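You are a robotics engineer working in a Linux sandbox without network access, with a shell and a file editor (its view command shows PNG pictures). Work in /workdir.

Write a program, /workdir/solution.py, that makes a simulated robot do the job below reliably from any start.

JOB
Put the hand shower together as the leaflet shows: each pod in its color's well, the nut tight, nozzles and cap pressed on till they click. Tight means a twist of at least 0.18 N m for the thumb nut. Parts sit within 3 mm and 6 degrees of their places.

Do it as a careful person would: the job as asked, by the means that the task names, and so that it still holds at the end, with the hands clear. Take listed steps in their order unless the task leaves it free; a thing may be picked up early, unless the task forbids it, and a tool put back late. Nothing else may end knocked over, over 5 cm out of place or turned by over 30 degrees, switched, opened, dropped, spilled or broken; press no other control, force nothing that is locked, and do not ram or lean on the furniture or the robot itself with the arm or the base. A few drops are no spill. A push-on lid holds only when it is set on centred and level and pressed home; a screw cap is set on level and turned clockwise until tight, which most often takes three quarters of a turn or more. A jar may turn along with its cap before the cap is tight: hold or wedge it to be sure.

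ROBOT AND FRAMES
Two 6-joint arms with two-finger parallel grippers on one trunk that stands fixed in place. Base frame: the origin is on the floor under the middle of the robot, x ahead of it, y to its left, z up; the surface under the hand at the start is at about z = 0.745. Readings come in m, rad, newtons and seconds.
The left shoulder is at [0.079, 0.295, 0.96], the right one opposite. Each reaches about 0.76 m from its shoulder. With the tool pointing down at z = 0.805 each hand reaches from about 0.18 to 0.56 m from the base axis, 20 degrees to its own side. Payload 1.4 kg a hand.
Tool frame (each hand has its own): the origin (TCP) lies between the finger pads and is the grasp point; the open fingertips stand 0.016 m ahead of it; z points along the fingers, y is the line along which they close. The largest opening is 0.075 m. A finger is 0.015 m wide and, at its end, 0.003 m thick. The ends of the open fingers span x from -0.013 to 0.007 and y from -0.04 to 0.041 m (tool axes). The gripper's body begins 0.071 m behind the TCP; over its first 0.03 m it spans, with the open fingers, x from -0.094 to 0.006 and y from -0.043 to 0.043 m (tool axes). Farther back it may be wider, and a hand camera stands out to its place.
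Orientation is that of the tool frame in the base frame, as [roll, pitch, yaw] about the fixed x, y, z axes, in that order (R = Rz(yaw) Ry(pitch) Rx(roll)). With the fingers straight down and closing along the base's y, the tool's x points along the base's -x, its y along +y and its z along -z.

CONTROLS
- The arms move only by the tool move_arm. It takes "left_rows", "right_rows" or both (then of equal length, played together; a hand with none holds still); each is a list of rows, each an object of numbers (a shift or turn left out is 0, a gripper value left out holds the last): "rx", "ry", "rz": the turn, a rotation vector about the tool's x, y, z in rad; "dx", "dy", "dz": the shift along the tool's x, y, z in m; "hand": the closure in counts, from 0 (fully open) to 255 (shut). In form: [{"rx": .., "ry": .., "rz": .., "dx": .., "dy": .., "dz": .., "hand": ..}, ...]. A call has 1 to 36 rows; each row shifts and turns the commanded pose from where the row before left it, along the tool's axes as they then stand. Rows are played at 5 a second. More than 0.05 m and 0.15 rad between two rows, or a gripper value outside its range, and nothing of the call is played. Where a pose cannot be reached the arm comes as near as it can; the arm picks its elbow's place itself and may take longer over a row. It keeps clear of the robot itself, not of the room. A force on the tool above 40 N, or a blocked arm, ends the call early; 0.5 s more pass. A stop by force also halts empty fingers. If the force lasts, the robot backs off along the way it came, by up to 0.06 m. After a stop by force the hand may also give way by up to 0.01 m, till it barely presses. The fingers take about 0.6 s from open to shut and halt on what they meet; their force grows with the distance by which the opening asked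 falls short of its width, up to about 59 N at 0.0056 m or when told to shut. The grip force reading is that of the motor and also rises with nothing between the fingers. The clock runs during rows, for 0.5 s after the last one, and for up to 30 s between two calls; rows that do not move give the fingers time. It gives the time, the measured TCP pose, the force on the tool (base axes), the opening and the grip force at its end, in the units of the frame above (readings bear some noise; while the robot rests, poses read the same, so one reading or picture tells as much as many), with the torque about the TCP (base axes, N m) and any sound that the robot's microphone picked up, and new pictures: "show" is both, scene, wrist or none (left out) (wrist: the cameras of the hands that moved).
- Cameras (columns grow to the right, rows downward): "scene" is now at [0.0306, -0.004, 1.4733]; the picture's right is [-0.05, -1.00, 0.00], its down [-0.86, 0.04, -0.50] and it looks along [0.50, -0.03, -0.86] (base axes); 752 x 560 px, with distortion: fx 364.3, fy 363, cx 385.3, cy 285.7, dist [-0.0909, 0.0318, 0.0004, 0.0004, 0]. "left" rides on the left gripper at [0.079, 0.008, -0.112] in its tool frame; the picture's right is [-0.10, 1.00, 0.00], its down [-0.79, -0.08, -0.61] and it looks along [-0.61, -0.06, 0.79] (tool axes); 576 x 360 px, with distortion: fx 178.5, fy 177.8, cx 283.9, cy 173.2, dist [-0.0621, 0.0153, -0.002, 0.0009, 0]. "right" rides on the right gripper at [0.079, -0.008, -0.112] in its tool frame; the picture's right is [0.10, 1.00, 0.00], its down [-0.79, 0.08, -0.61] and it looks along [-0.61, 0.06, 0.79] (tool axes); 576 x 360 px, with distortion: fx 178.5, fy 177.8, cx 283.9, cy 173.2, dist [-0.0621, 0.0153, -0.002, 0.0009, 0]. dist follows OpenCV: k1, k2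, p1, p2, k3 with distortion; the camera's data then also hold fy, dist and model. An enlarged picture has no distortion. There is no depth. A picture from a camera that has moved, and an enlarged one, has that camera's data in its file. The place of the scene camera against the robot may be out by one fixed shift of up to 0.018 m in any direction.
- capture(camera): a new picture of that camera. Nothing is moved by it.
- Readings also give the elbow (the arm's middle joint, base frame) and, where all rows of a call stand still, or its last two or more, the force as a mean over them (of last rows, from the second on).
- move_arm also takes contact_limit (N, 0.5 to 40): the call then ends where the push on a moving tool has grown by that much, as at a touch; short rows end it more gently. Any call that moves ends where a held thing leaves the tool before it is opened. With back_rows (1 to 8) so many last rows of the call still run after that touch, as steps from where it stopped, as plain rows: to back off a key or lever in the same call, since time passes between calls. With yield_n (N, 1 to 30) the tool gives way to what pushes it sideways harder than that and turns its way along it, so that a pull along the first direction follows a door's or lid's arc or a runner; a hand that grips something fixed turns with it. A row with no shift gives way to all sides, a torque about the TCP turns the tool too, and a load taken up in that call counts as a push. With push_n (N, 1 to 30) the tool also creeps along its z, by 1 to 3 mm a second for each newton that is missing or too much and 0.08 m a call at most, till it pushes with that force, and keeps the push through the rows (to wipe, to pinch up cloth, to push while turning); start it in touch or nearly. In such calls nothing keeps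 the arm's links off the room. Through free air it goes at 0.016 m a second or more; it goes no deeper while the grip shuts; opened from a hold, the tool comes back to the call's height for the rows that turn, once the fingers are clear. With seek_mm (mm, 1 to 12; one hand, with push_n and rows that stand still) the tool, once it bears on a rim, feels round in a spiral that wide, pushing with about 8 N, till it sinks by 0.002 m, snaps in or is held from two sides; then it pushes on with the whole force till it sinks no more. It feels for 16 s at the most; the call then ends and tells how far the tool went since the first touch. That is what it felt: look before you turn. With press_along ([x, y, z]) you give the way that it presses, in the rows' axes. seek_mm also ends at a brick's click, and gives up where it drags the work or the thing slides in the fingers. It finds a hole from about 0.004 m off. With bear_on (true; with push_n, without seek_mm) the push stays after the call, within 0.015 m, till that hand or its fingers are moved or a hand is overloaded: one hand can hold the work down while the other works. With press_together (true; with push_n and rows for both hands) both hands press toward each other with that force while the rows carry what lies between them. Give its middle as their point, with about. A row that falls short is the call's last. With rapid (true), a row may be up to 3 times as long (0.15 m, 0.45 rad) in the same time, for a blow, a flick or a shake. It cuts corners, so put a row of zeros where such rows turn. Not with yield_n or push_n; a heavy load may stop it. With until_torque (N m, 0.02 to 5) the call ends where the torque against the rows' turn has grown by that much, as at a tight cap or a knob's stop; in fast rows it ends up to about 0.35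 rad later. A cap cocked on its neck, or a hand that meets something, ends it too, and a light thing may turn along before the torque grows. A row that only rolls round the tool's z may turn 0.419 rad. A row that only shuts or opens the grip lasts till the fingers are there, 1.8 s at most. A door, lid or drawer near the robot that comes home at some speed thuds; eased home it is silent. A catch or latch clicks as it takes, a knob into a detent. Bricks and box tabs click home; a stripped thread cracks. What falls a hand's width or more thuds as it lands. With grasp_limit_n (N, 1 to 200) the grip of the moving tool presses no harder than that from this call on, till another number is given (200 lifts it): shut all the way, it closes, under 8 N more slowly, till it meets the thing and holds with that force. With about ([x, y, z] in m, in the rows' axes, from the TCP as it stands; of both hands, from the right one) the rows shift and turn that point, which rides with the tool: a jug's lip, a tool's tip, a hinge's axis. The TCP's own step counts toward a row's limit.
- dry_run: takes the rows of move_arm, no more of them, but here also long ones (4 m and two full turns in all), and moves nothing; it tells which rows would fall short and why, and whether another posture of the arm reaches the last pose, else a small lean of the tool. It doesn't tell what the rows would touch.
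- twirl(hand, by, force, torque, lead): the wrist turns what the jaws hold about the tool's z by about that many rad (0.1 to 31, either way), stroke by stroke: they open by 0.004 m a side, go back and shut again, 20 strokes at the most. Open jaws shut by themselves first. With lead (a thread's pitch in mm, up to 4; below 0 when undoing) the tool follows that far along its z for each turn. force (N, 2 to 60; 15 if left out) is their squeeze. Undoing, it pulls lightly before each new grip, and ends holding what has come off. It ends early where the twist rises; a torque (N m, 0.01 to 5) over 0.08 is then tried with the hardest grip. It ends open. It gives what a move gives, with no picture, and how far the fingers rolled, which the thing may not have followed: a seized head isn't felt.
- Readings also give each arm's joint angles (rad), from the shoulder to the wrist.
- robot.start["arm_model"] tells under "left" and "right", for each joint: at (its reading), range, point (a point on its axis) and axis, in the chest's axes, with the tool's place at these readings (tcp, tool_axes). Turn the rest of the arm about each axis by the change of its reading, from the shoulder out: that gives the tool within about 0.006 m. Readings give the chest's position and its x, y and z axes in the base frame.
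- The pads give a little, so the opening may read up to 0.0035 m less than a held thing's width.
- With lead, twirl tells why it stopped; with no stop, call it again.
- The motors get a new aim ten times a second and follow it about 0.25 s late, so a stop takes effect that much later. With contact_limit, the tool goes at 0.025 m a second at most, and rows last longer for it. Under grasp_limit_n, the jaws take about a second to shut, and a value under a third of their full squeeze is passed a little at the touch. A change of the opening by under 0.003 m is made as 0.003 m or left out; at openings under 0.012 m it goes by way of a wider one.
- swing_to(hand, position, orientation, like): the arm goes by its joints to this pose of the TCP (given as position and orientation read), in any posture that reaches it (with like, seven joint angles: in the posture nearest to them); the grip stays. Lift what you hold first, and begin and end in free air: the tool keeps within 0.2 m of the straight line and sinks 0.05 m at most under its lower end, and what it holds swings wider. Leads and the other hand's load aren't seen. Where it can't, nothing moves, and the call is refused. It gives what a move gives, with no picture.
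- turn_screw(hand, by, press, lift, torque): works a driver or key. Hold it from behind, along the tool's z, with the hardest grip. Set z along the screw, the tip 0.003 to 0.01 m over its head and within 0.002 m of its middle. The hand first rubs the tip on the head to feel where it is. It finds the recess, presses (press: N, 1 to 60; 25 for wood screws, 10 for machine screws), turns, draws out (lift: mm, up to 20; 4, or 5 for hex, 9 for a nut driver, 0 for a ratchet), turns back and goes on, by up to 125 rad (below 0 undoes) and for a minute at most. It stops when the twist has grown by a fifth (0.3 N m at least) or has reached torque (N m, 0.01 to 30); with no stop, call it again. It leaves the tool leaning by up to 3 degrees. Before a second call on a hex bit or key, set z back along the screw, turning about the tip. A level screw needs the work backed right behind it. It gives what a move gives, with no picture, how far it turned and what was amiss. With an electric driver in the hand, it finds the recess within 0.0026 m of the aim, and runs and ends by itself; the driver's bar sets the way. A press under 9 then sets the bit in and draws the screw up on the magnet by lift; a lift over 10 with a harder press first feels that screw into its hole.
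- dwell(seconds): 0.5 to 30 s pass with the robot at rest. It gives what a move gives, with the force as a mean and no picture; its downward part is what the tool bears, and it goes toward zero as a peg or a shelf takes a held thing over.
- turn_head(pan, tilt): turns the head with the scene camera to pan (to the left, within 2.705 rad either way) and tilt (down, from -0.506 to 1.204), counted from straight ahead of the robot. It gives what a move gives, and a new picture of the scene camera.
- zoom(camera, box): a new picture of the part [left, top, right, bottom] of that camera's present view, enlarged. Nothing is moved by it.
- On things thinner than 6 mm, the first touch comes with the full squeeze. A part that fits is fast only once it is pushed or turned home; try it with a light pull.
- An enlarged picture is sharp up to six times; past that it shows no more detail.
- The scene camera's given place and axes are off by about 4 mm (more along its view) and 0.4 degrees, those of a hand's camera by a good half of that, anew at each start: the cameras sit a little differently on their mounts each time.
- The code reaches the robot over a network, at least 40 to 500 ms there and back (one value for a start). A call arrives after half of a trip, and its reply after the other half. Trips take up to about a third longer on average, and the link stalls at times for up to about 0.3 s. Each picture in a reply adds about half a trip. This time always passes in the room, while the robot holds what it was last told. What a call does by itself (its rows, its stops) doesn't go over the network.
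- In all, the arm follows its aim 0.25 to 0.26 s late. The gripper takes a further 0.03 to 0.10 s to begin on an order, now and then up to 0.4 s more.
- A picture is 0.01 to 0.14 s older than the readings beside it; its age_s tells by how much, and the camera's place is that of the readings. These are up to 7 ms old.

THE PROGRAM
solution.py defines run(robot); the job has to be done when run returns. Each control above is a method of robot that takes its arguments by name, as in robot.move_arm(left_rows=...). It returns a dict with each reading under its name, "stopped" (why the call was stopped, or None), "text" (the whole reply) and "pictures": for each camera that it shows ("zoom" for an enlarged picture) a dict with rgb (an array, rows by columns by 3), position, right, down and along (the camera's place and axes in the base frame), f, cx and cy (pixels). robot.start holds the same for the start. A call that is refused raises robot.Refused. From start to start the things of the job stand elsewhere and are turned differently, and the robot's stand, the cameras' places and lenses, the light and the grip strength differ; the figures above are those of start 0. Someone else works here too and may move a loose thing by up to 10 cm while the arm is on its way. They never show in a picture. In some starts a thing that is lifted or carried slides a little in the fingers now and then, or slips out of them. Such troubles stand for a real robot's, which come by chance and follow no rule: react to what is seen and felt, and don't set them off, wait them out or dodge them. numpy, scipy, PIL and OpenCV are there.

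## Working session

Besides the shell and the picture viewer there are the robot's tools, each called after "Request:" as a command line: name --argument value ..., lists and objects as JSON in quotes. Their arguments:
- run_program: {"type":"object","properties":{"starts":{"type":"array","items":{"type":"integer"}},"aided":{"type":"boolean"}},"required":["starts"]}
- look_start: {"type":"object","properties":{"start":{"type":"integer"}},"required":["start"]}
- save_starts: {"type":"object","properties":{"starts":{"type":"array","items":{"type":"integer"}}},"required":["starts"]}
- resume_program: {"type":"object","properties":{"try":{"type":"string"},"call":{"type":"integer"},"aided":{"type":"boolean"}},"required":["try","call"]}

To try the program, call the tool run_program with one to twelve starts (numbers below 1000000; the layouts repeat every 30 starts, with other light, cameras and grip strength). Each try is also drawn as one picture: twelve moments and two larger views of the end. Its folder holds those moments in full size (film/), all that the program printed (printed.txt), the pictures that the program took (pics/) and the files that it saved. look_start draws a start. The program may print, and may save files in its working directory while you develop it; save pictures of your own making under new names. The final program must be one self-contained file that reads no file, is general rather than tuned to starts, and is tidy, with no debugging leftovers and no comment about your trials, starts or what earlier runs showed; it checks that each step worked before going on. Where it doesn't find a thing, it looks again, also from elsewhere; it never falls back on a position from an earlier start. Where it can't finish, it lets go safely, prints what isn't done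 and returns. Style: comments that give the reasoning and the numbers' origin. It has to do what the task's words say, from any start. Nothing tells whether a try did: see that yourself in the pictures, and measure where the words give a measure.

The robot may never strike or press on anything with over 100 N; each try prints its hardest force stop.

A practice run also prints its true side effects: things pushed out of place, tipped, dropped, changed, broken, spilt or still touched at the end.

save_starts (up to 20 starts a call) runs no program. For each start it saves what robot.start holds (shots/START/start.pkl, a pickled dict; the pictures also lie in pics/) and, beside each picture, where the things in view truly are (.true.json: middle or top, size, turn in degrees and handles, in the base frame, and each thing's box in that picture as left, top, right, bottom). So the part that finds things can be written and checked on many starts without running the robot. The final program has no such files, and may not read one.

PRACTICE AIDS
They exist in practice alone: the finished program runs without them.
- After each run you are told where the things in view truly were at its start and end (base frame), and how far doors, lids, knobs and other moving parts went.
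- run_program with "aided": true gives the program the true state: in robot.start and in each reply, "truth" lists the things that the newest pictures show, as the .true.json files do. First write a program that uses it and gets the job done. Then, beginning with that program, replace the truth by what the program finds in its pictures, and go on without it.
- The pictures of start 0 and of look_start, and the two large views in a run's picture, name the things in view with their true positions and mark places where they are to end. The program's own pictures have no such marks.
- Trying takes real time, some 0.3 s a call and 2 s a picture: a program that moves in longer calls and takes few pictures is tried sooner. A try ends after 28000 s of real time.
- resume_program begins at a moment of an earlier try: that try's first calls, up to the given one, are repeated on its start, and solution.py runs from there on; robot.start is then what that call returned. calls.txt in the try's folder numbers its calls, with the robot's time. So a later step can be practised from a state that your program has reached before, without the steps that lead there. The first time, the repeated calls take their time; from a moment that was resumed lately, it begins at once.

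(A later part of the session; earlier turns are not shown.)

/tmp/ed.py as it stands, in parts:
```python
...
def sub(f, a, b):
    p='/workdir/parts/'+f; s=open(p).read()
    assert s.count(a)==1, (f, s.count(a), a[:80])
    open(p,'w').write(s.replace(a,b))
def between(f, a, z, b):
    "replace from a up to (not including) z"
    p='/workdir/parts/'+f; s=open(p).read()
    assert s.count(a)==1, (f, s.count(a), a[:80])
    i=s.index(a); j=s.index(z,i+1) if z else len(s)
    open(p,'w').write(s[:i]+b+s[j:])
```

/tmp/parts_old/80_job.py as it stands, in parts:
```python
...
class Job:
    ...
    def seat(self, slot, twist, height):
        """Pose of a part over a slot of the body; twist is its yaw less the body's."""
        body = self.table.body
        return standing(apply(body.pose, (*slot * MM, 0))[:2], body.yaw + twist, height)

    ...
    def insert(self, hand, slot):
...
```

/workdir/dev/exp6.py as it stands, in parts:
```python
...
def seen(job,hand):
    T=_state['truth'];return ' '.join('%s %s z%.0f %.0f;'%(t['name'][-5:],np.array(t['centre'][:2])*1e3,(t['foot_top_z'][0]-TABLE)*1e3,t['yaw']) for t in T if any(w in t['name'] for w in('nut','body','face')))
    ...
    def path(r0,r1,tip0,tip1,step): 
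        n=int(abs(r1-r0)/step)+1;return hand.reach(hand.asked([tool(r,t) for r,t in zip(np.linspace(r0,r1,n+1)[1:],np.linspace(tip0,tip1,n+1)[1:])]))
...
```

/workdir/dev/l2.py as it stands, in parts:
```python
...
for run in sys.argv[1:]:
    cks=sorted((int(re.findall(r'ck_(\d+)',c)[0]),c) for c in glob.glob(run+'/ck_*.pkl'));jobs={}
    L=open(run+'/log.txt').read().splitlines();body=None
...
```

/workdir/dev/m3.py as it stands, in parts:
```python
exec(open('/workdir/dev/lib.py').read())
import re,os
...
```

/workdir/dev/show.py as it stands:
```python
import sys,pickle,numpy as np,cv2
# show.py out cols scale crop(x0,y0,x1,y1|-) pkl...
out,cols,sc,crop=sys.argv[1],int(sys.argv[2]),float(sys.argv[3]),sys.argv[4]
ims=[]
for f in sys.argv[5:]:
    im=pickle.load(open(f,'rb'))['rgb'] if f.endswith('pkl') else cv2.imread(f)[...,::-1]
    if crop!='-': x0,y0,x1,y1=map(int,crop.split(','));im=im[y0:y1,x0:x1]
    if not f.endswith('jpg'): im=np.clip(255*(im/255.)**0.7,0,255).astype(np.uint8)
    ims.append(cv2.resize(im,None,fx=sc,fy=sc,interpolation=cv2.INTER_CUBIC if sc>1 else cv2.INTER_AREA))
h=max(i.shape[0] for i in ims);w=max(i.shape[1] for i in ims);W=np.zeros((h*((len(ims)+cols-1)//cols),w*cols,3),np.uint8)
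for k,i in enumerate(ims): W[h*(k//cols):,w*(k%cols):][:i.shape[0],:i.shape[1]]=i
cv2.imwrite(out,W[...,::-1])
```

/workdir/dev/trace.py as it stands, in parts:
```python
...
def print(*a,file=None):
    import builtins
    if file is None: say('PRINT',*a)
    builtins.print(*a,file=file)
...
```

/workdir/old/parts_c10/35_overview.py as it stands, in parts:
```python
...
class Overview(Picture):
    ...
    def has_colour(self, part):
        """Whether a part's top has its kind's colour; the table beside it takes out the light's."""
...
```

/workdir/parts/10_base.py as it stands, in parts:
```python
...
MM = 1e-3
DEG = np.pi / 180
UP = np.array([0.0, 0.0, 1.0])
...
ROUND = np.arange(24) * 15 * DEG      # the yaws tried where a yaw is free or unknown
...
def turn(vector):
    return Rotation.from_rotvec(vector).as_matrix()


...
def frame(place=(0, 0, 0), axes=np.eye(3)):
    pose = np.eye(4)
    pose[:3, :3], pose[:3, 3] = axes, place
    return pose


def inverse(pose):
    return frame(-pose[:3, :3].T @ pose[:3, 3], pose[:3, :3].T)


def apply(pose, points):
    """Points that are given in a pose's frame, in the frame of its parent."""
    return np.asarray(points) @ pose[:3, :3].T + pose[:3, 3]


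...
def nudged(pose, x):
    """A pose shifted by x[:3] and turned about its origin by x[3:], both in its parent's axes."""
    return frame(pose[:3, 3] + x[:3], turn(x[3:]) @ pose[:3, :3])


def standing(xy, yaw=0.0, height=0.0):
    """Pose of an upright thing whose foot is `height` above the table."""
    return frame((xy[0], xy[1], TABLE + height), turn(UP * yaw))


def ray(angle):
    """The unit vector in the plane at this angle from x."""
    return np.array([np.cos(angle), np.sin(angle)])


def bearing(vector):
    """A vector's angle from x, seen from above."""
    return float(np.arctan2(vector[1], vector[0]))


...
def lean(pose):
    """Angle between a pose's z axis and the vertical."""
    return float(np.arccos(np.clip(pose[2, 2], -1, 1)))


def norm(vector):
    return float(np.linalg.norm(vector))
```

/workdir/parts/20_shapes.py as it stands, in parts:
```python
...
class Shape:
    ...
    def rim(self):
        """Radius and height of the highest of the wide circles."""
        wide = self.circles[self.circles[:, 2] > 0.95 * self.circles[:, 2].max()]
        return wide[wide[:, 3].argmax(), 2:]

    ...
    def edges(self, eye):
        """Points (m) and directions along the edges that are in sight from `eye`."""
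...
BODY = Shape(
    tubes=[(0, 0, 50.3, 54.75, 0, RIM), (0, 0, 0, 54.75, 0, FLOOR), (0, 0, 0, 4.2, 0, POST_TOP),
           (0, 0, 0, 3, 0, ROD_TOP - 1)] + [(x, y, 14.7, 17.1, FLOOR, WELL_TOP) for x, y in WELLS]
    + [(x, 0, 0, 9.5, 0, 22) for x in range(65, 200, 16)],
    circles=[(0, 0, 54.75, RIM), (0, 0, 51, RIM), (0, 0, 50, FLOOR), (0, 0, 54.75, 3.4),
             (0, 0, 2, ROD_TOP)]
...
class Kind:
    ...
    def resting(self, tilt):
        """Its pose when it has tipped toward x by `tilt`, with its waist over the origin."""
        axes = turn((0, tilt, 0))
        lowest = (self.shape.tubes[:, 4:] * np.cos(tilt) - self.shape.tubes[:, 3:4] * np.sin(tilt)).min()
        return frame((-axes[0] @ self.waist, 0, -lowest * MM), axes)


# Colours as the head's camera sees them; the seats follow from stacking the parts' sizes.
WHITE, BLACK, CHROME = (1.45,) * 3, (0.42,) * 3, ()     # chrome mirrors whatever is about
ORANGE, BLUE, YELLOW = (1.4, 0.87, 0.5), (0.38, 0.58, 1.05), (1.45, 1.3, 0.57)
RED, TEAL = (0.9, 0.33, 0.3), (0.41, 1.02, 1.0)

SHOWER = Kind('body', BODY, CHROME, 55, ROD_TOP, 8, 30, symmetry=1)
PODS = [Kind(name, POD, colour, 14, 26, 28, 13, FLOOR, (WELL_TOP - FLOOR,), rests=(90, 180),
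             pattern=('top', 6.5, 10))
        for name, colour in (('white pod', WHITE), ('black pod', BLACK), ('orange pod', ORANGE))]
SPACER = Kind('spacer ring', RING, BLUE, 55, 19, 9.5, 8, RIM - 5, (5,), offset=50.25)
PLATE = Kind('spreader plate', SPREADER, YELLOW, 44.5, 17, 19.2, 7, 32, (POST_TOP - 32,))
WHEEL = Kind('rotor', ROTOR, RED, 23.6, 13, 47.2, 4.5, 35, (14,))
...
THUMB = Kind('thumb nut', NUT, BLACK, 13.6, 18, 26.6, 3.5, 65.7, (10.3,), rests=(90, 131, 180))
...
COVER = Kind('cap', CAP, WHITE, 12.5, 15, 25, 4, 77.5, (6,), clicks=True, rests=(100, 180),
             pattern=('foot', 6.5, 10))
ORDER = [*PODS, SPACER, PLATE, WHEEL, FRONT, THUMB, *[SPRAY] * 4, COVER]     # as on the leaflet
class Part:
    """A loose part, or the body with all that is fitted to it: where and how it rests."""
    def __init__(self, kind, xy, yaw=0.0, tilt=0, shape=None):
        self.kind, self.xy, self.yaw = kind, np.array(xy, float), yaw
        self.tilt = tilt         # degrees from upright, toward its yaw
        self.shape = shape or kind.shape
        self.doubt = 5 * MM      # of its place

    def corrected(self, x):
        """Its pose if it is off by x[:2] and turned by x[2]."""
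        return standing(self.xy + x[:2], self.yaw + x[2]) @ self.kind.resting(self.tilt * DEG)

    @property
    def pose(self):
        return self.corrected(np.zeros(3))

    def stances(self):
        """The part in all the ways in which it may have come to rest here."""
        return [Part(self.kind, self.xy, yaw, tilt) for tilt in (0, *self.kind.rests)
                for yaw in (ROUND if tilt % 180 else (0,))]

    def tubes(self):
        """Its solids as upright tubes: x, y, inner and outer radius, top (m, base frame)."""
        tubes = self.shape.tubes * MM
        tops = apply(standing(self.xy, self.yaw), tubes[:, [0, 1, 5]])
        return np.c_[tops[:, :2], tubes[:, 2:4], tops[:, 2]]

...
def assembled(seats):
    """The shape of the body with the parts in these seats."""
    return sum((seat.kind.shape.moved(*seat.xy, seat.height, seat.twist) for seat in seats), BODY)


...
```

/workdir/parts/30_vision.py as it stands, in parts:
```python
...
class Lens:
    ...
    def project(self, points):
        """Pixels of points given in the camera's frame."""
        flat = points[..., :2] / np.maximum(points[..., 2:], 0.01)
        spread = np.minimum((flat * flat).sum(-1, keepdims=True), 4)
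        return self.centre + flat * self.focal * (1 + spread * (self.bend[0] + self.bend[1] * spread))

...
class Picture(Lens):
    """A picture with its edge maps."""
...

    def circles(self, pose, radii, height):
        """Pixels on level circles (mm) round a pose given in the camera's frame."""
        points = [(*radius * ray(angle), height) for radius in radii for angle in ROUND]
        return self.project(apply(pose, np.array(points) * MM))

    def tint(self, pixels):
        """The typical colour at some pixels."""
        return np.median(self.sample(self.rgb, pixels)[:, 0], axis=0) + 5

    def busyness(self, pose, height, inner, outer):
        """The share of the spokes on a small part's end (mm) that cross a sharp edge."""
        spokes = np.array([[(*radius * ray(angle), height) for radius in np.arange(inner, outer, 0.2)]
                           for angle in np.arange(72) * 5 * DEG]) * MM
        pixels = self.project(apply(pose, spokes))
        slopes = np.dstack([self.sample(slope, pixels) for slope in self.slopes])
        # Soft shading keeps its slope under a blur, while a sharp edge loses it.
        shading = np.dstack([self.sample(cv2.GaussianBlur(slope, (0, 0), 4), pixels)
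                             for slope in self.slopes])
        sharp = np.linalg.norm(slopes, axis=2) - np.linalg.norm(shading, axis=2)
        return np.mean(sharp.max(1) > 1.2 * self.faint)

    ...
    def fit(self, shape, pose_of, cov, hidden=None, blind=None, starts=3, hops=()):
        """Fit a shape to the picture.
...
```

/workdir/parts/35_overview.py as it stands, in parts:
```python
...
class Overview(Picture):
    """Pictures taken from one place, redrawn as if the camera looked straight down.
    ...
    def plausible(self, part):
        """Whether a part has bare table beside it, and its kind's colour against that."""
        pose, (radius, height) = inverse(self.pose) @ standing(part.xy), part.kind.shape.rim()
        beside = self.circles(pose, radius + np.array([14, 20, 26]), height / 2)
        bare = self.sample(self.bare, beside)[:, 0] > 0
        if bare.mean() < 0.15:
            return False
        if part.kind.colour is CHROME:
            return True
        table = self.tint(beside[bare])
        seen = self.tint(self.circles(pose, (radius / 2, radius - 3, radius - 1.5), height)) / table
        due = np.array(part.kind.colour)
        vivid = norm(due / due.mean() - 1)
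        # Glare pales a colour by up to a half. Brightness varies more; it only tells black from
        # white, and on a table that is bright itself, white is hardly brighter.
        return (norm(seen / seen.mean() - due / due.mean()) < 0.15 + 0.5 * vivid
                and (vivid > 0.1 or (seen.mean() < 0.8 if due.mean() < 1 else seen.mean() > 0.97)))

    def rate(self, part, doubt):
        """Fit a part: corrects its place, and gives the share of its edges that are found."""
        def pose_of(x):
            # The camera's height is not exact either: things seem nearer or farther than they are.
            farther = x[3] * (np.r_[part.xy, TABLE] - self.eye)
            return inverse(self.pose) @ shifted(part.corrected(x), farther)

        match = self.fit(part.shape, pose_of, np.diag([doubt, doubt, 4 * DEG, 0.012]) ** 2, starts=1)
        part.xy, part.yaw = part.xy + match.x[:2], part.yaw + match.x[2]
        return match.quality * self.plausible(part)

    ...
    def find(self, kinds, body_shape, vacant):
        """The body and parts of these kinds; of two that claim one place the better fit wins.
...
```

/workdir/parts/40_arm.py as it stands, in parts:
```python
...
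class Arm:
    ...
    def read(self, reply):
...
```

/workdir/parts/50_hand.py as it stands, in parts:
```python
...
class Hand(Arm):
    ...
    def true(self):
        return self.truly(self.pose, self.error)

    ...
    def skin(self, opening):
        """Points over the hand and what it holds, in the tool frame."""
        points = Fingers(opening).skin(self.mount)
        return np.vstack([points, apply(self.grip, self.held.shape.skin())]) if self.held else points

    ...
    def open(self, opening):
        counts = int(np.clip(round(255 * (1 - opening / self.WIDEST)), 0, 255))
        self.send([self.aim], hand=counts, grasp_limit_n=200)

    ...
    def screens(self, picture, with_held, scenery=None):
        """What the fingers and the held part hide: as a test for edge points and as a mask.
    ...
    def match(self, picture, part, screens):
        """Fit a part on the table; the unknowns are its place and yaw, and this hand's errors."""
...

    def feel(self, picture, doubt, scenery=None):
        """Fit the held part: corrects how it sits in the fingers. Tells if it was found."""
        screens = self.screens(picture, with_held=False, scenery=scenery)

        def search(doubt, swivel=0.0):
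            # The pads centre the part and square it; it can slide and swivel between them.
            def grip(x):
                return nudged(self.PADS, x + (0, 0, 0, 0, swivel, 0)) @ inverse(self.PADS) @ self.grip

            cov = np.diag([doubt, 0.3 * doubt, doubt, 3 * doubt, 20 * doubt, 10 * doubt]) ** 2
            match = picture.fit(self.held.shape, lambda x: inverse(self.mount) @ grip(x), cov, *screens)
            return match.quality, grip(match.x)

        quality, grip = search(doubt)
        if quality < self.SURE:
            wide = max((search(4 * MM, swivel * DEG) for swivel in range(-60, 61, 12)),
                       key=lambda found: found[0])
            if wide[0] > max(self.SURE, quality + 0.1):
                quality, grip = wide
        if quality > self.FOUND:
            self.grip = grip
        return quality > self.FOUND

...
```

```bash
cd /workdir && sed -n 1,250p dev/mock.py
```

```text
import glob,pickle,sys,time,json,os,traceback
exec(''.join(open(f).read() for f in sorted(glob.glob('/workdir/parts/*.py'))))
np.set_printoptions(precision=0,suppress=True,linewidth=200)
say=lambda *a:None;handstate=lambda h:''
K={'body':SHOWER,'white':PODS[0],'black':PODS[1],'orange':PODS[2],'spacer':SPACER,'spreader':PLATE,'rotor':WHEEL,'face':FRONT,'nozzle':SPRAY,'nut':THUMB,'cap':COVER}
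S={}
def send(self,aims,rest=0,hand=None,**o):
    for a in np.atleast_2d(aims):
        q0=self.q;self.q=np.clip(self.q,a-self.PLAY[0],a-self.PLAY[1]);S['rows']+=1
        if S.get('screw'): S['turn']+=abs(self.q[5]-q0[5])
    S['rows']+=rest+4;self.aim=a.copy();(self.pose,),(self.jacobian,)=self.chain.forward(self.q)
    self.twist=0.05+max(0,S['turn']-38)*0.46
    if hand is not None:
        j=S['job'];self.width=0.075*(1-hand/255)
        if hand==255: self.width=min(j.table.loose+[j.table.body],key=lambda p:norm(p.xy-self.true[:2,3])-p.kind.offset*MM).kind.width*MM if not(j.seats and j.seats[-1].kind is THUMB and S['turn']<38.6 and norm(j.table.body.xy-self.true[:2,3])<.02) else .0266
Arm.send=send
Arm.anchor=lambda s:setattr(s,"aim",s.q)
Hand.recognise=lambda *a:False
Hand.look=lambda s,p:S.__setitem__('rows',S['rows']+4);Hand.measure=Hand.feel=lambda *a:True;Hand.inspect=lambda *a:np.zeros(2)
def calibrate(s): s.calibrated=True
Hand.calibrate=calibrate
def press(s,f): s.clicked=True
Hand.press=press
def clicks_home(self,hand,seat):
    self.align(hand,seat,(seat.height+6)*MM);return True
Job.clicks_home=clicks_home
_follow=Arm.follow
def follow(s,p,settle=True,push=0,**o):
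    S['screw']=push>5;_follow(s,p,settle,0,**o);S['screw']=0
Arm.follow=follow
_drag=Handler.drag
def drag(self,part):
    h=min(self.hands,key=lambda h:norm(part.xy-h.hub));w=self.planner.dragging(h,part,.08)
    S['log']+=' DRAG:%s %.3f %s'%(part.kind.name[:3],norm(part.xy-h.hub),w and np.array(w)/DEG);_drag(self,part)
Handler.drag=drag
def survey(self):
    self.park()
    if self.table.body: return
    T=S['truth'];P=[]
    for t in T:
        for w,k in K.items():
            if w in t['name']:
                p=Part(k,t['centre'][:2],t['yaw']*DEG)
                if k is SHOWER: p.xy-=0.0745*ray(p.yaw);self.table.body=p
                else: self.table.loose.append(p)
    self.well_colours=PODS
    f=f"/workdir/runs/019_start{S['n']+60}/survey.pkl"
    if os.path.exists(f):
        ov=Overview(pickle.load(open(f,'rb'))['tiles']);F=ov.find(ORDER,BODY,[]);self.table.inland,self.table.others=ov.ground(F)
        self.table.others[:,:2]+=self.table.body.xy-[p for p in F if p.kind is SHOWER][0].xy
    else: self.table.inland=np.tile((0.95-np.arange(800)*MM-min(t['centre'][0] for t in T)+.04)[:,None],(1,1400))
Handler.survey=survey
_take=Handler.take
def take(self,hand,part,way):
    S['log']+=' %s:%s%d'%(part.kind.name[:3],hand.side[0],round(way[1]/DEG));_take(self,hand,part,way)
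Handler.take=take
_init=Handler.__init__
def init(self,r): _init(self,r);S['job']=self
Handler.__init__=init
def print(*a): S['log']+=' ['+' '.join(map(str,a))+']'
if os.environ.get('TIP'):
    def run(R):
        j=Job(R);j.survey();rng=np.random.default_rng(S['n'])
        for p in [p for p in j.table.loose if p.kind.rests]:
            if min(norm(p.xy-h.hub) for h in j.hands)>0.6: continue
            p.tilt=int(rng.choice(p.kind.rests));p.yaw=rng.uniform(0,6.28);S['log']+='\n   %s %d:'%(p.kind.name,p.tilt)
            try: j.ferry(p,j.hands)
            except Trouble as e: print(e)
    _put=Handler.put
    def put(self,hand,t):
        S['log']+='>%d'%t.tilt;_put(self,hand,t);S['log']+='(%d)'%(180-lean(hand.true)/DEG)
    Handler.put=put
for n in map(int,sys.argv[1:]):
    class R:
        start=pickle.load(open(f'/workdir/shots/{n}/start.pkl','rb'))
        class Refused(Exception): pass
    S.update(n=n,rows=0,turn=0,log='',truth=json.load(open(f'/workdir/shots/{n}/pics/000_scene.true.json'))['things']);t=time.time()
    try: run(R)
    except Exception: traceback.print_exc()
    sys.stdout.write('%d robot %.0fs cpu %.0fs body %s %s\n'%(n,S['rows']/5,time.time()-t,S['job'].table.body.xy*1e3,S['log']));sys.stdout.flush()
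```

```bash
cd /workdir/runs/043_start219/pics && ../../../py ../../../dev/show.py /workdir/v/a.png 3 0.8 - 063_zoom.png 065_zoom.png 067_zoom.png 070_zoom.png 073_zoom.png 076_zoom.png 077_zoom.png 2>&1; cd /workdir; cat py; ls runs/043_start219/pics | grep png | tr '\n' ' ' | cut -c1-4000
```

```text
#!/bin/bash
PYTHONPATH=/workdir:/workdir/src:$PYTHONPATH OMP_NUM_THREADS=1 OPENBLAS_NUM_THREADS=1 exec python3 "$@"
000_left.png 000_right.png 000_scene.png 004_scene.png 005_zoom.png 006_zoom.png 007_zoom.png 008_zoom.png 009_zoom.png 010_zoom.png 016_zoom.png 018_zoom.png 021_scene.png 022_zoom.png 023_zoom.png 024_zoom.png 025_zoom.png 026_zoom.png 027_zoom.png 033_zoom.png 035_zoom.png 039_zoom.png 041_zoom.png 046_zoom.png 049_zoom.png 056_zoom.png 063_zoom.png 065_zoom.png 067_zoom.png 070_zoom.png 073_zoom.png 076_zoom.png 077_zoom.png 086_scene.png 087_zoom.png 088_zoom.png 089_zoom.png 090_zoom.png 091_zoom.png 092_zoom.png 093_scene.png 094_zoom.png 095_zoom.png 096_zoom.png 097_zoom.png 098_zoom.png 099_zoom.png 100_zoom.png 101_zoom.png 102_zoom.png 103_scene.png 104_zoom.png 105_zoom.png 106_zoom.png 107_zoom.png 108_zoom.png 109_zoom.png 110_zoom.png 111_zoom.png 112_zoom.png 116_left.png 117_zoom.png 118_zoom.png 119_zoom.png 120_zoom.png 121_zoom.png 122_zoom.png 123_zoom.png 124_zoom.png 125_zoom.png 129_zoom.png 135_scene.png 136_zoom.png 137_zoom.png 138_zoom.png 139_zoom.png 140_zoom.png 141_zoom.png 142_scene.png 143_zoom.png 144_zoom.png 145_zoom.png 146_zoom.png 147_zoom.png 148_zoom.png 149_zoom.png 150_zoom.png 151_zoom.png 152_scene.png 153_zoom.png 154_zoom.png 155_zoom.png 156_zoom.png 157_zoom.png 158_zoom.png 159_zoom.png 160_zoom.png 161_zoom.png 165_left.png 166_zoom.png 167_zoom.png 168_zoom.png 169_zoom.png 170_zoom.png 171_zoom.png 172_zoom.png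 173_zoom.png 174_zoom.png 178_zoom.png 183_scene.png 184_zoom.png 185_zoom.png 186_zoom.png 187_zoom.png 188_zoom.png 189_zoom.png 190_scene.png 191_zoom.png 192_zoom.png 193_zoom.png 194_zoom.png 195_zoom.png 196_zoom.png 197_zoom.png 198_zoom.png 199_zoom.png 200_scene.png 201_zoom.png 202_zoom.png 203_zoom.png 204_zoom.png 205_zoom.png 206_zoom.png 207_zoom.png 208_zoom.png 209_zoom.png 213_left.png 214_zoom.png 215_zoom.png 216_zoom.png 217_zoom.png 218_zoom.png 219_zoom.png 220_zoom.png 221_zoom.png 222_zoom.png 226_zoom.png 231_scene.png 232_zoom.png 233_zoom.png 234_zoom.png 235_zoom.png 236_zoom.png 237_zoom.png 238_scene.png 239_zoom.png 240_zoom.png 241_zoom.png 242_zoom.png 243_zoom.png 244_zoom.png 245_zoom.png 246_zoom.png 247_zoom.png 248_scene.png 249_zoom.png 250_zoom.png 251_zoom.png 252_zoom.png 253_zoom.png 254_zoom.png 255_zoom.png 256_zoom.png 257_zoom.png 262_zoom.png 265_zoom.png 267_zoom.png 277_scene.png 278_zoom.png 279_zoom.png 280_zoom.png 281_zoom.png 282_zoom.png 283_zoom.png 284_scene.png 285_zoom.png 286_zoom.png 287_zoom.png 288_zoom.png 289_zoom.png 290_zoom.png 291_zoom.png 292_zoom.png 293_zoom.png 294_scene.png 295_zoom.png 296_zoom.png 297_zoom.png 298_zoom.png 299_zoom.png 300_zoom.png 301_zoom.png 302_zoom.png 303_zoom.png 307_zoom.png 311_zoom.png 313_zoom.png 317_zoom.png 319_zoom.png 320_zoom.png 322_zoom.png 324_zoom.png 326_zoom.png 329_zoom.png 331_zoom.png 333_zoom.png 335_zoom.png 337_zoom.png 339_zoom.png 341_zoom.png 343_zoom.png 345_zoom.png 347_zoom.png 350_zoom.png 352_zoom.png 354_zoom.png 356_zoom.png 358_zoom.png 360_zoom.png 362_zoom.png 364_zoom.png 366_zoom.png 368_zoom.png 371_zoom.png 373_zoom.png 375_zoom.png 379_zoom.png 385_zoom.png 387_scene.png 388_zoom.png 389_zoom.png 390_zoom.png 391_zoom.png 392_zoom.png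 393_zoom.png 397_zoom.png 400_zoom.png 402_zoom.png 407_zoom.png 409_zoom.png 410_zoom.png 412_zoom.png 414_zoom.png 416_zoom.png 418_zoom.png 420_zoom.png 422_zoom.png 424_zoom.png 426_zoom.png 429_zoom.png 432_zoom.png 435_zoom.png 437_zoom.png 439_zoom.png 441_zoom.png 443_zoom.png 445_zoom.png 447_zoom.png 449_zoom.png 451_zoom.png 454_zoom.png 456_zoom.png 459_zoom.png 462_zoom.png 464_zoom.png 466_zoom.png 468_zoom.png 470_zoom.png 472_zoom.png 474_zoom.png 477_zoom.png 479_zoom.png 481_zoom.png 483_zoom.png 486_zoom.png 489_zoom.png 493_zoom.png 500_zoom.png 502_scene.png 503_zoom.png 504_zoom.png 505_zoom.png 506_zoom.png 507_zoom.png 508_zoom.png 512_zoom.png 515_zoom.png 517_zoom.png 520_zoom.png 522_zoom.png 523_zoom.png 526_zoom.png 528_zoom.png 530_zoom.png 532_zoom.png 534_zoom.png 5
```

View /workdir/v/a.png

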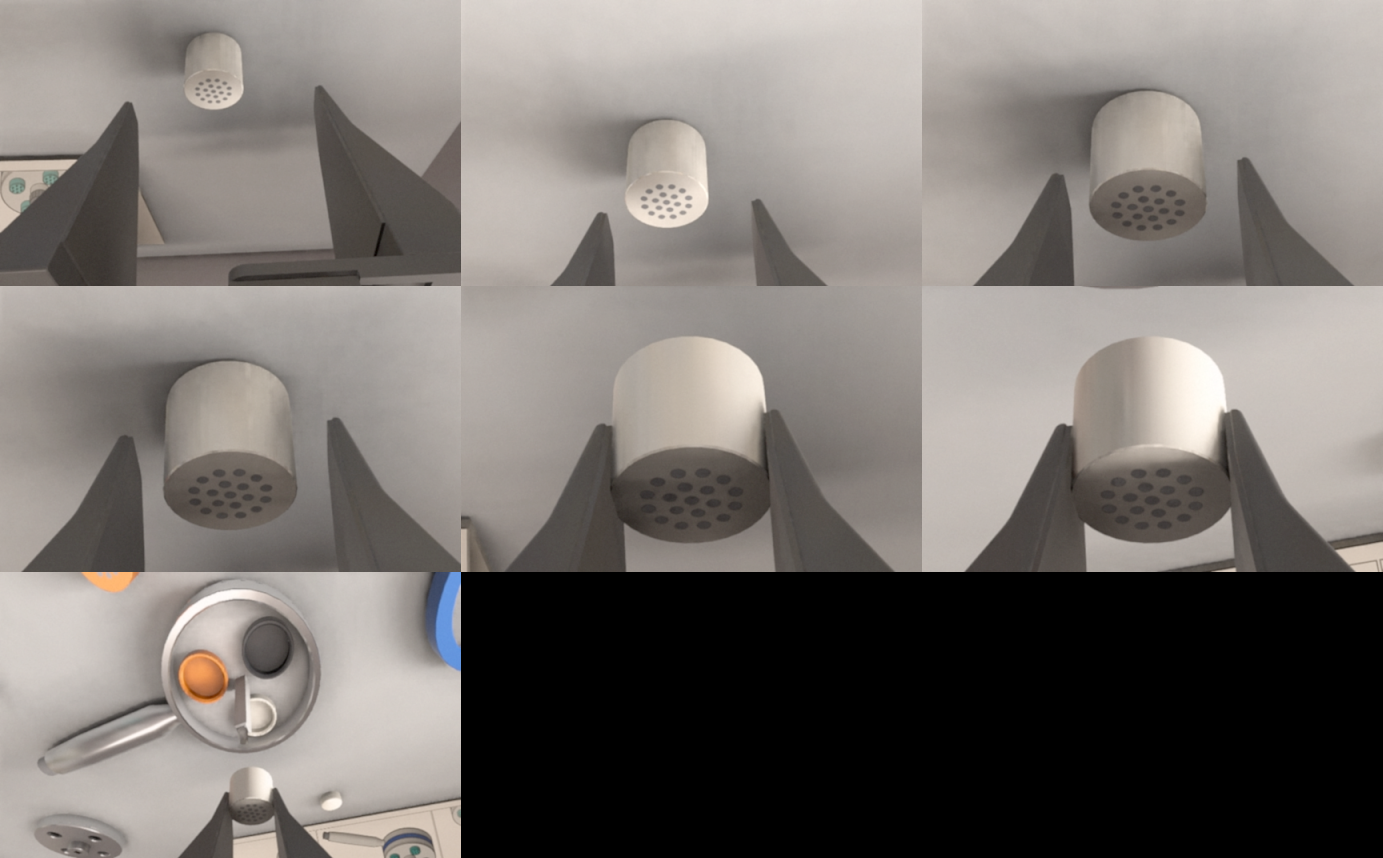

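```bash
cd /workdir && for f in runs/0{2[0-9],3[0-4],41}_*/log.txt; do grep -n -B3 -A3 "STOPPED.*left the tool" $f | awk -v f=$(echo $f | cut -d/ -f2) '/STOPPED/{s=$0; print f, substr(p,1,150); print "     ", substr(s,1,50)} /!!/{printf "       %s\n", substr($0,1,34)} {p=$0}'; done 2>/dev/null | head -150
```

```text
020_start90 149-122   184    shut tcp[558.5 234.8  26.5] F[-0.3  0.0  0.4] Mz 0.01 w 8.0
      150:123   186     STOPPED stopped in row 6 (left h
       152-124   186    !! move Stopped('
       153-124   186   !! take Stopped('s
024_start115 493-399   749    shut tcp[ 484.7 -349.5   37.2] F[-1.4  0.2 -0.0] Mz -0.01 w 24.7
      494:400   751     STOPPED stopped in row 7 (right 
       496-401   752    !! move Stopped('
       497-401   752   !! take Stopped('s
027_start141 165-127   223    feel q0.57 dx [-1.5 -0.1 -0.2  0.1 -0.3 -0.4] grip [ -1.2 -50.4  23.5]
      166:128   225    STOPPED stopped in row 5 (left ha
       168-129   226   !! travel Stopped(
       169-129   226  !! assemble Stopped
027_start145 381-302   515    put right T[500.0 235.0]/0
      382:303   520      STOPPED stopped in row 21 (righ
       384-304   521     !! travel Stoppe
       385-304   521    !! put Stopped('s
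027_start146 393-310   668   inspect thumb nut q0.55 [-0.0  0.2 -0.2  0.0] model h 68.2
      394:311   672    STOPPED stopped in row 1 (left ha
       396-312   673   !! shut Stopped('s
       397-312   673  !! tighten Stopped(
034_start164 178-150   313    shut tcp[492.7  80.9  22.9] F[ 0.7  0.0 -0.5] Mz -0.01 w 8.4
      179:151   315     STOPPED stopped in row 6 (left h
       181-152   316    !! move Stopped('
       182-152   316   !! take Stopped('s
034_start164 337-276   565    shut tcp[ 544.7 -390.1   37.7] F[ 1.0 -0.3  0.3] Mz 0.00 w 24.6
      338:277   567     STOPPED stopped in row 6 (right 
       340-278   568    !! move Stopped('
       341-278   568   !! take Stopped('s
034_start167 175-147   299    feel q0.54 dx [-2.1  0.1  0.4 -0.2  0.0  0.6] grip [-0.2 50.4 24.8]
      176:148   302    STOPPED stopped in row 5 (left ha
       178-149   304   !! travel Stopped(
       179-149   304  !! assemble Stopped
034_start170 577-481  1046   shut tcp[400.6 -52.3  93.2] F[-0.6 -0.2 -0.1] Mz -0.01 w 26.0
      578:482  1048   STOPPED stopped in row 3 (right ha
034_start192 212-177   316    feel q0.56 dx [-3.1  0.3  0.0 -0.2  0.7  0.9] grip [-2.0 50.6 22.5]
      213:178   319    STOPPED stopped in row 6 (left ha
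       215-179   320   !! travel Stopped(
       216-179   320  !! assemble Stopped
034_start192 399-333   611    shut tcp[ 468.8 -393.0   37.7] F[-1.5  0.3 -0.3] Mz 0.04 w 24.6
      400:334   612     STOPPED stopped in row 5 (right 
       402-335   613    !! move Stopped('
       403-335   613   !! take Stopped('s
041_start199 288-244   426    feel q0.79 dx [ 1.5 -0.1 -0.3  0.2  0.2  0.0] grip [ 1.2 -0.1 23.6]
      289:245   430    STOPPED stopped in row 12 (left h
       291-246   431   !! travel Stopped(
       292-246   431  !! assemble Stopped
041_start199 306-265   468    shut tcp[520.6 172.0  21.7] F[-1.1  0.6 -0.1] Mz -0.02 w 18.1
      307:266   470     STOPPED stopped in row 7 (left h
       309-267   470    !! move Stopped('
       310-267   470   !! take Stopped('s
041_start207 202-159   306    shut tcp[514.1 251.4  23.8] F[0.4 0.1 0.2] Mz 0.04 w 8.6
      203:160   308     STOPPED stopped in row 7 (left h
       205-161   309    !! move Stopped('
       206-161   309   !! take Stopped('s
```

```bash
cd /workdir && cat > dev/r1.py <<'E'
import glob,json,sys
exec(''.join(open(f).read() for f in sorted(glob.glob('/workdir/parts/*.py'))))
np.set_printoptions(precision=2,suppress=True,linewidth=200)
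def load(run,n):
    f=glob.glob(f'/workdir/runs/{run}/pics/{n:03d}_*.png')[0];d=json.load(open(f[:-4]+'.json'));d['rgb']=cv2.imread(f)[...,::-1].copy();return d
if __name__=='__main__':
    run='043_start219';print({k:v for k,v in load(run,232).items() if k!='rgb'})
E
./py dev/r1.py; cat runs/043_start219/pics/232_zoom.json | head -c 600; cat dev/lib.py | head -40
```

```text
{'position': [0.038, 0.0002, 1.4808], 'right': [0.0016, -1.0, 0.0], 'down': [-0.8124, -0.0013, -0.583], 'along': [0.583, 0.0009, -0.8124], 'f': 1014.8, 'cx': 1069.3, 'cy': 304.5, 'age_s': 0.019}
{"position": [0.038, 0.0002, 1.4808], "right": [0.0016, -1.0, 0.0], "down": [-0.8124, -0.0013, -0.583], "along": [0.583, 0.0009, -0.8124], "f": 1014.8, "cx": 1069.3, "cy": 304.5, "age_s": 0.019}import glob,pickle,sys,json
exec(''.join(open(f).read() for f in sorted(glob.glob('/workdir/parts/*.py'))))
np.set_printoptions(precision=3,suppress=True,linewidth=200)
say=lambda *a:None;handstate=lambda h:''
_src=open('/workdir/dev/trace.py').read()
exec(_src[_src.index('_KINDS='):_src.index('def checkpoint')])
def load(path):
    d=pickle.load(open(path,'rb'))
    class R:
        start=d['start']
        class Refused(Exception): pass
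    job=Job(R);memo={h.side:h for h in job.hands}
    for k,e in d['job'].items():
        v=_dec(e,memo)
        if k=='table': vars(job.table).update(vars(v))
        else: setattr(job,k,v)
    for h,hd in zip(job.hands,d['hands']): vars(h).update({k:_dec(e,memo) for k,e in hd.items()})
    return job
```

```bash
cd /workdir && cat > dev/r2.py <<'E'
exec(open('/workdir/dev/r1.py').read().split("if __name__")[0])
run='043_start219'
import time
for a,b in ((87,92),(94,102),(104,112),(232,237),(239,247),(249,257),(278,283),(285,293),(295,303),(388,393),(503,508)):
    t=time.time();v=Overview([load(run,n) for n in range(a,b+1)])
    F=v.find(ORDER,BODY,[])
    print(a,len(F),'%.0fs'%(time.time()-t),[(p.kind.name,(p.xy*1e3).round(),p.tilt,round(v.rate(p,1.5*MM),2)) for p in F if p.kind in PODS or p.kind in (COVER,THUMB)],flush=True)
    cv2.imwrite(f'/workdir/v/ov{a}.png',v.rgb[...,::-1].astype(np.uint8))
E
./py dev/r2.py
```

```text
87 13 12s [('black pod', array([495., 196.]), 0, np.float64(0.91)), ('orange pod', array([307., -81.]), 0, np.float64(0.82)), ('cap', array([573.,   2.]), 0, np.float64(0.78)), ('thumb nut', array([ 321., -231.]), 0, np.float64(0.68))]
94 13 10s [('black pod', array([495., 195.]), 0, np.float64(0.91)), ('orange pod', array([307., -82.]), 0, np.float64(0.84)), ('cap', array([573.,   1.]), 0, np.float64(0.76)), ('thumb nut', array([ 321., -232.]), 0, np.float64(0.7))]
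104 13 11s [('black pod', array([495., 197.]), 0, np.float64(0.92)), ('orange pod', array([307., -80.]), 0, np.float64(0.83)), ('cap', array([573.,   3.]), 0, np.float64(0.77)), ('thumb nut', array([ 321., -230.]), 0, np.float64(0.69))]
232 13 11s [('black pod', array([474., 262.]), 0, np.float64(0.91)), ('orange pod', array([307., -81.]), 0, np.float64(0.82)), ('cap', array([573.,   3.]), 0, np.float64(0.79)), ('thumb nut', array([ 321., -231.]), 0, np.float64(0.69))]
239 13 9s [('black pod', array([475., 261.]), 0, np.float64(0.92)), ('orange pod', array([307., -82.]), 0, np.float64(0.84)), ('cap', array([573.,   1.]), 0, np.float64(0.75)), ('thumb nut', array([ 321., -232.]), 0, np.float64(0.69))]
249 14 12s [('black pod', array([474., 263.]), 0, np.float64(0.91)), ('orange pod', array([307., -80.]), 0, np.float64(0.83)), ('cap', array([573.,   3.]), 0, np.float64(0.76)), ('thumb nut', array([ 321., -230.]), 0, np.float64(0.69)), ('white pod', array([494., 276.]), 90, np.float64(0.41))]
278 13 11s [('black pod', array([475., 262.]), 0, np.float64(0.91)), ('orange pod', array([307., -81.]), 0, np.float64(0.82)), ('cap', array([573.,   3.]), 0, np.float64(0.75)), ('thumb nut', array([ 321., -231.]), 0, np.float64(0.68))]
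285 13 9s [('black pod', array([475., 261.]), 0, np.float64(0.92)), ('orange pod', array([307., -82.]), 0, np.float64(0.84)), ('cap', array([573.,   1.]), 0, np.float64(0.79)), ('thumb nut', array([ 321., -232.]), 0, np.float64(0.69))]
295 14 10s [('black pod', array([475., 263.]), 0, np.float64(0.91)), ('orange pod', array([307., -80.]), 0, np.float64(0.83)), ('cap', array([573.,   4.]), 0, np.float64(0.75)), ('thumb nut', array([ 321., -230.]), 0, np.float64(0.7)), ('white pod', array([494., 276.]), 90, np.float64(0.4))]
388 14 10s [('black pod', array([485., 269.]), 0, np.float64(0.91)), ('orange pod', array([307., -81.]), 0, np.float64(0.82)), ('cap', array([573.,   2.]), 0, np.float64(0.76)), ('thumb nut', array([ 321., -231.]), 0, np.float64(0.68)), ('white pod', array([505., 281.]), 90, np.float64(0.4))]
503 14 10s [('black pod', array([493., 277.]), 0, np.float64(0.92)), ('orange pod', array([307., -81.]), 0, np.float64(0.82)), ('cap', array([573.,   2.]), 0, np.float64(0.78)), ('thumb nut', array([ 321., -231.]), 0, np.float64(0.68)), ('white pod', array([513., 289.]), 90, np.float64(0.4))]
```

```bash
cd /workdir && cat > dev/r3.py <<'E'
exec(open('/workdir/dev/r1.py').read().split("if __name__")[0])
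import re,pickle,os,collections
K={k.name:k for k in ORDER}
out=collections.defaultdict(list)
for run in sorted(glob.glob('/workdir/runs/041_*')+glob.glob('/workdir/runs/034_*')+glob.glob('/workdir/runs/032_*')):
    prev=''
    for l in open(run+'/log.txt'):
        m=re.match(r'\s*(\d+)\s+\d+\s+measure (white pod|black pod|orange pod|thumb nut|nozzle|cap) q(\S+)',l)
        if m and 'recognise' in prev and float(m[3])>0.3:
            f=run+'/fit/%03d.pkl'%int(m[1])
            if os.path.exists(f):
                d=pickle.load(open(f,'rb'));T=d['rec'][-1]['T'];k=K[m[2]]
                P=Picture(dict(rgb=d['rgb'],right=(1,0,0),down=(0,1,0),along=(0,0,1),position=(0,0,0),f=d['f'][0],cx=d['c'][0],cy=d['c'][1]))
                px=P.project(apply(T,k.shape.skin()));c=px.mean(0)
                inside=P.tint(c+(px-c)*0.7);beside=P.tint(c+(px-c)*1.7)
                out[k.name].append((*(inside/beside),os.path.basename(run),m[1]))
        prev=l
for k,v in out.items():
    a=np.array([x[:3] for x in v]);b=a.mean(1);h=a/b[:,None];due=np.array(K[k].colour)
    print(k,len(v),'bright',np.percentile(b,[0,2,10,50,90,98,100]),'hue miss',np.percentile(np.linalg.norm(h-due/due.mean(),axis=1),[50,90,98,100]),'sat',np.percentile(np.linalg.norm(h-1,axis=1),[0,2,50,98,100]),v[b.argmin()][3:],v[b.argmax()][3:])
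E
time ./py dev/r3.py
```

```text
white pod 52 bright [0.77 0.83 1.02 1.23 1.54 1.84 1.96] hue miss [0.05 0.08 0.11 0.15] sat [0.01 0.02 0.05 0.11 0.15] ('034_start179', '89') ('032_start152', '37')
black pod 47 bright [0.24 0.25 0.33 0.44 0.52 0.64 0.66] hue miss [0.02 0.04 0.05 0.05] sat [0.   0.01 0.02 0.05 0.05] ('041_start196', '120') ('034_start185', '72')
orange pod 50 bright [0.47 0.52 0.72 0.86 0.99 1.03 1.04] hue miss [0.13 0.2  0.25 0.27] sat [0.57 0.58 0.74 0.91 0.94] ('034_start178', '154') ('041_start196', '146')
thumb nut 50 bright [0.27 0.27 0.31 0.41 0.61 0.66 0.71] hue miss [0.02 0.04 0.05 0.07] sat [0.01 0.01 0.02 0.05 0.07] ('034_start170', '400') ('032_start151', '263')
nozzle 225 bright [0.31 0.37 0.49 0.71 0.94 1.04 1.24] hue miss [0.06 0.11 0.13 0.17] sat [0.53 0.54 0.66 0.74 0.77] ('034_start170', '638') ('041_start206', '399')
cap 49 bright [1.03 1.04 1.12 1.34 1.62 1.74 1.89] hue miss [0.06 0.08 0.1  0.11] sat [0.01 0.02 0.06 0.1  0.11] ('041_start196', '542') ('041_start204', '490')
real	0m9.103s
user	0m7.120s
sys	0m0.242s
```

```bash
cd /workdir && cat dev/ed.py; nproc; cat > dev/e50.py <<'E'
import sys; sys.path.insert(0,'/workdir/dev'); from ed import *
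# -- shapes
sub(S,'''        return frame((-axes[0] @ self.waist, 0, -lowest * MM), axes)
''','''        return frame((-axes[0] @ self.waist, 0, -lowest * MM), axes)

    def may_look(self, seen, slack=0.0):
        """Whether it may have this colour, given over that of the table."""
        if self.colour is CHROME:
            return True
        due = np.array(self.colour)
        vivid = norm(due / due.mean() - 1)
        # Glare pales a colour by up to a half. Brightness varies more; it only tells black from
        # white, and on a table that is bright itself, white is hardly brighter.
        shade = 0.8 - seen.mean() if due.mean() < 1 else seen.mean() - 0.97
        return (norm(seen / seen.mean() - due / due.mean()) < 0.15 + 0.5 * vivid + slack / 3
                and (vivid > 0.1 or shade > -slack))
''')
sub(S,'''        self.doubt = 5 * MM      # of its place

    def corrected(self, x):
        """Its pose if it is off by x[:2] and turned by x[2]."""
        return standing(self.xy + x[:2], self.yaw + x[2]) @ self.kind.resting(self.tilt * DEG)
''','''        self.doubt = 5 * MM      # of its place
        self.perch = None        # its pose over that place, if it has fallen into or onto the body

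    @classmethod
    def astray(cls, kind, pose):
        """A part that does not rest on the table alone, and so may have any pose."""
        part = cls(kind, apply(pose, kind.waist)[:2], bearing(pose[:2, 2]), lean(pose) / DEG)
        part.perch = inverse(standing(part.xy, part.yaw)) @ pose
        return part

    @property
    def leans(self):
        """Whether it is astray, but upright enough to be gripped as a standing part is."""
        return self.perch is not None and self.tilt < 45

    def corrected(self, x):
        """Its pose if it is off by x[:2] and turned by x[2]."""
        rest = self.kind.resting(self.tilt * DEG) if self.perch is None else self.perch
        return standing(self.xy + x[:2], self.yaw + x[2]) @ rest
''')
# -- vision
sub(V,'''    def circles(self, pose, radii, height):''','''    def erase(self, mask):
        """Forget the edges under a mask, as they are known to belong to other things."""
        self.grain[mask > 0] = self.slopes[0][mask > 0] = self.slopes[1][mask > 0] = 0

    def drawn(self, shape, pose):
        """A mask along the edges of a shape at a pose in the camera's frame."""
        points, directions = shape.edges(inverse(pose)[:3, 3])
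        ends = self.project(apply(pose, points[:, None] + directions[:, None] * [[-MM], [MM]]))
        return cv2.polylines(np.zeros(self.size[::-1], np.uint8), ends.round().astype(np.int32), False, 1, 4)

    def circles(self, pose, radii, height):''')
sub(V,'''    def busyness(self''','''    def has_colour(self, kind, pose):
        """Whether what is seen at a pose (camera frame) has a kind's colour against its surroundings."""
        outline = self.project(apply(pose, kind.shape.skin()))
        inside, beside = (self.tint(outline.mean(0) + (outline - outline.mean(0)) * scale)
                          for scale in (0.7, 1.7))
        # In the hand's shadow white is down to 0.77 of the table's brightness; black stays near 0.45.
        return kind.may_look(inside / beside, slack=0.33)

    def busyness(self''')
# -- overview
between(O,'''        if bare.mean() < 0.15:
            return False
        if part.kind.colour is CHROME:''','''    def rate(self''','''        top = self.circles(pose, (radius / 2, radius - 3, radius - 1.5), height)
        return bare.mean() >= 0.15 and part.kind.may_look(self.tint(top) / self.tint(beside[bare]))

''')
# -- hand
sub(H,'''    def feel(self, picture, doubt, scenery=None):''','''    def seek(self, picture, kind, body):
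        """Search a picture of the body for a part that has fallen into or onto it: gives its pose."""
        to_camera = inverse(self.true @ self.mount)
        picture.erase(self.screens(picture, with_held=False)[1])
        picture.erase(picture.drawn(body.shape, to_camera @ body.pose))

        def search(waist, doubt):
            """Fit the part from a pose that has its origin in the part's waist."""
            match = picture.fit(kind.shape, lambda x: to_camera @ nudged(waist, x) @ frame(-kind.waist),
                                np.diag([doubt, doubt, min(doubt, 10 * MM), *[step / 2] * 3]) ** 2, starts=1)
            return match.quality * (not kind.rests or picture.has_colour(kind, match.pose)), nudged(waist, match.x)

        # A fit finds its way from some 7 mm off at the rim. Only small parts tumble in so short a fall.
        step = min(7 / kind.radius, 30 * DEG)
        turns = [turn(tilt * np.r_[ray(yaw), 0]) for tilt in np.arange(0, np.pi if kind.rests else 0.6, step)
                 for yaw in np.linspace(0, 2 * np.pi, max(1, round(2 * np.pi * np.sin(tilt) / step)), False)]
        places = [UP * kind.seat * MM + kind.waist]
        if kind.rests:
            places += [np.r_[36 * ray(angle), body.shape.rim()[1] + 8] * MM for angle in ROUND[::4]]
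        found = [search(body.pose @ frame(place, axes), (7 if kind.rests else 18) * MM)
                 for place in places for axes in turns]
        for count in (12, 4):
            found = [search(waist, 2 * MM) for _, waist in sorted(found, key=lambda fit: -fit[0])[:count]]
        quality, waist = max(found, key=lambda fit: fit[0])
        return quality, waist @ frame(-kind.waist)

    def feel(self, picture, doubt, scenery=None):''')
E
python3 dev/e50.py && cat > dev/r4.py <<'E'
exec(open('/workdir/dev/lib.py').read())
import os,time,re
from multiprocessing import Pool
def pic(f):
    d=pickle.load(open(f,'rb'));return Picture(dict(rgb=d['rgb'],right=(1,0,0),down=(0,1,0),along=(0,0,1),position=(0,0,0),f=d['f'][0],fy=d['f'][1],cx=d['c'][0],cy=d['c'][1]))
def one(a):
    ck,neg=a;job=load(ck);run=os.path.dirname(ck);n=int(re.search(r'ck_(\d+)',ck)[1])
    if not job.seats: return
    f=max(f for f in glob.glob(run+'/fit/[0-9]*.pkl') if int(os.path.basename(f)[:3])<=n)
    P=pic(f);hand=job.out[0];seat=job.seats[-1];b=job.table.body
    if neg and not job.todo: return
    kind=job.todo[0] if neg else seat.kind
    body=Part(SHOWER,b.xy,b.yaw,shape=assembled(job.seats if neg else job.seats[:-1]));t=time.time()
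    q,pose=hand.seek(P,kind,body)
    im=np.clip(255*(P.rgb/255.)**0.7,0,255).astype(np.uint8);T=inverse(hand.true@hand.mount)@pose
    for u in P.project(apply(T,kind.shape.edges(inverse(T)[:3,3])[0])): cv2.circle(im,tuple(int(round(a*16)) for a in u),10,(0,255,0),-1,cv2.LINE_AA,4)
    cv2.imwrite('/workdir/v/sk_%s_%03d_%d.jpg'%(run[-3:],n,neg),im[...,::-1])
    print(run[-3:],n,'NEG' if neg else 'pos',kind.name,'q%.2f'%q,'off',((pose-seat.pose(b))[:3,3]*1e3).round(1),'lean %.0f'%(lean(pose)/DEG),'%.0fs'%(time.time()-t),flush=True)
if __name__=='__main__':
    cks=[c for r in sys.argv[1:] for c in sorted(glob.glob(f'/workdir/runs/041_start{r}/ck_*.pkl'),key=lambda c:int(re.search(r'ck_(\d+)',c)[1]))]
    with Pool(os.cpu_count()) as p: p.map(one,[(c,neg) for neg in (0,1) for c in cks],1)
E
time timeout 560 ./py dev/r4.py 193
```

```text
import sys
def sub(f, a, b):
    p='/workdir/parts/'+f; s=open(p).read()
    assert s.count(a)==1, (f, s.count(a), a[:80])
    open(p,'w').write(s.replace(a,b))
def between(f, a, z, b):
    "replace from a up to (not including) z"
    p='/workdir/parts/'+f; s=open(p).read()
    assert s.count(a)==1, (f, s.count(a), a[:80])
    i=s.index(a); j=s.index(z,i+1) if z else len(s)
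    open(p,'w').write(s[:i]+b+s[j:])
2Traceback (most recent call last):
  File "/workdir/dev/e50.py", line 3, in <module>
    sub(S,'''        return frame((-axes[0] @ self.waist, 0, -lowest * MM), axes)
        ^
NameError: name 'S' is not defined
python3.13: can't open file '/workdir/dev/r4.py': [Errno 2] No such file or directory

real	0m0.021s
user	0m0.016s
sys	0m0.005s
```

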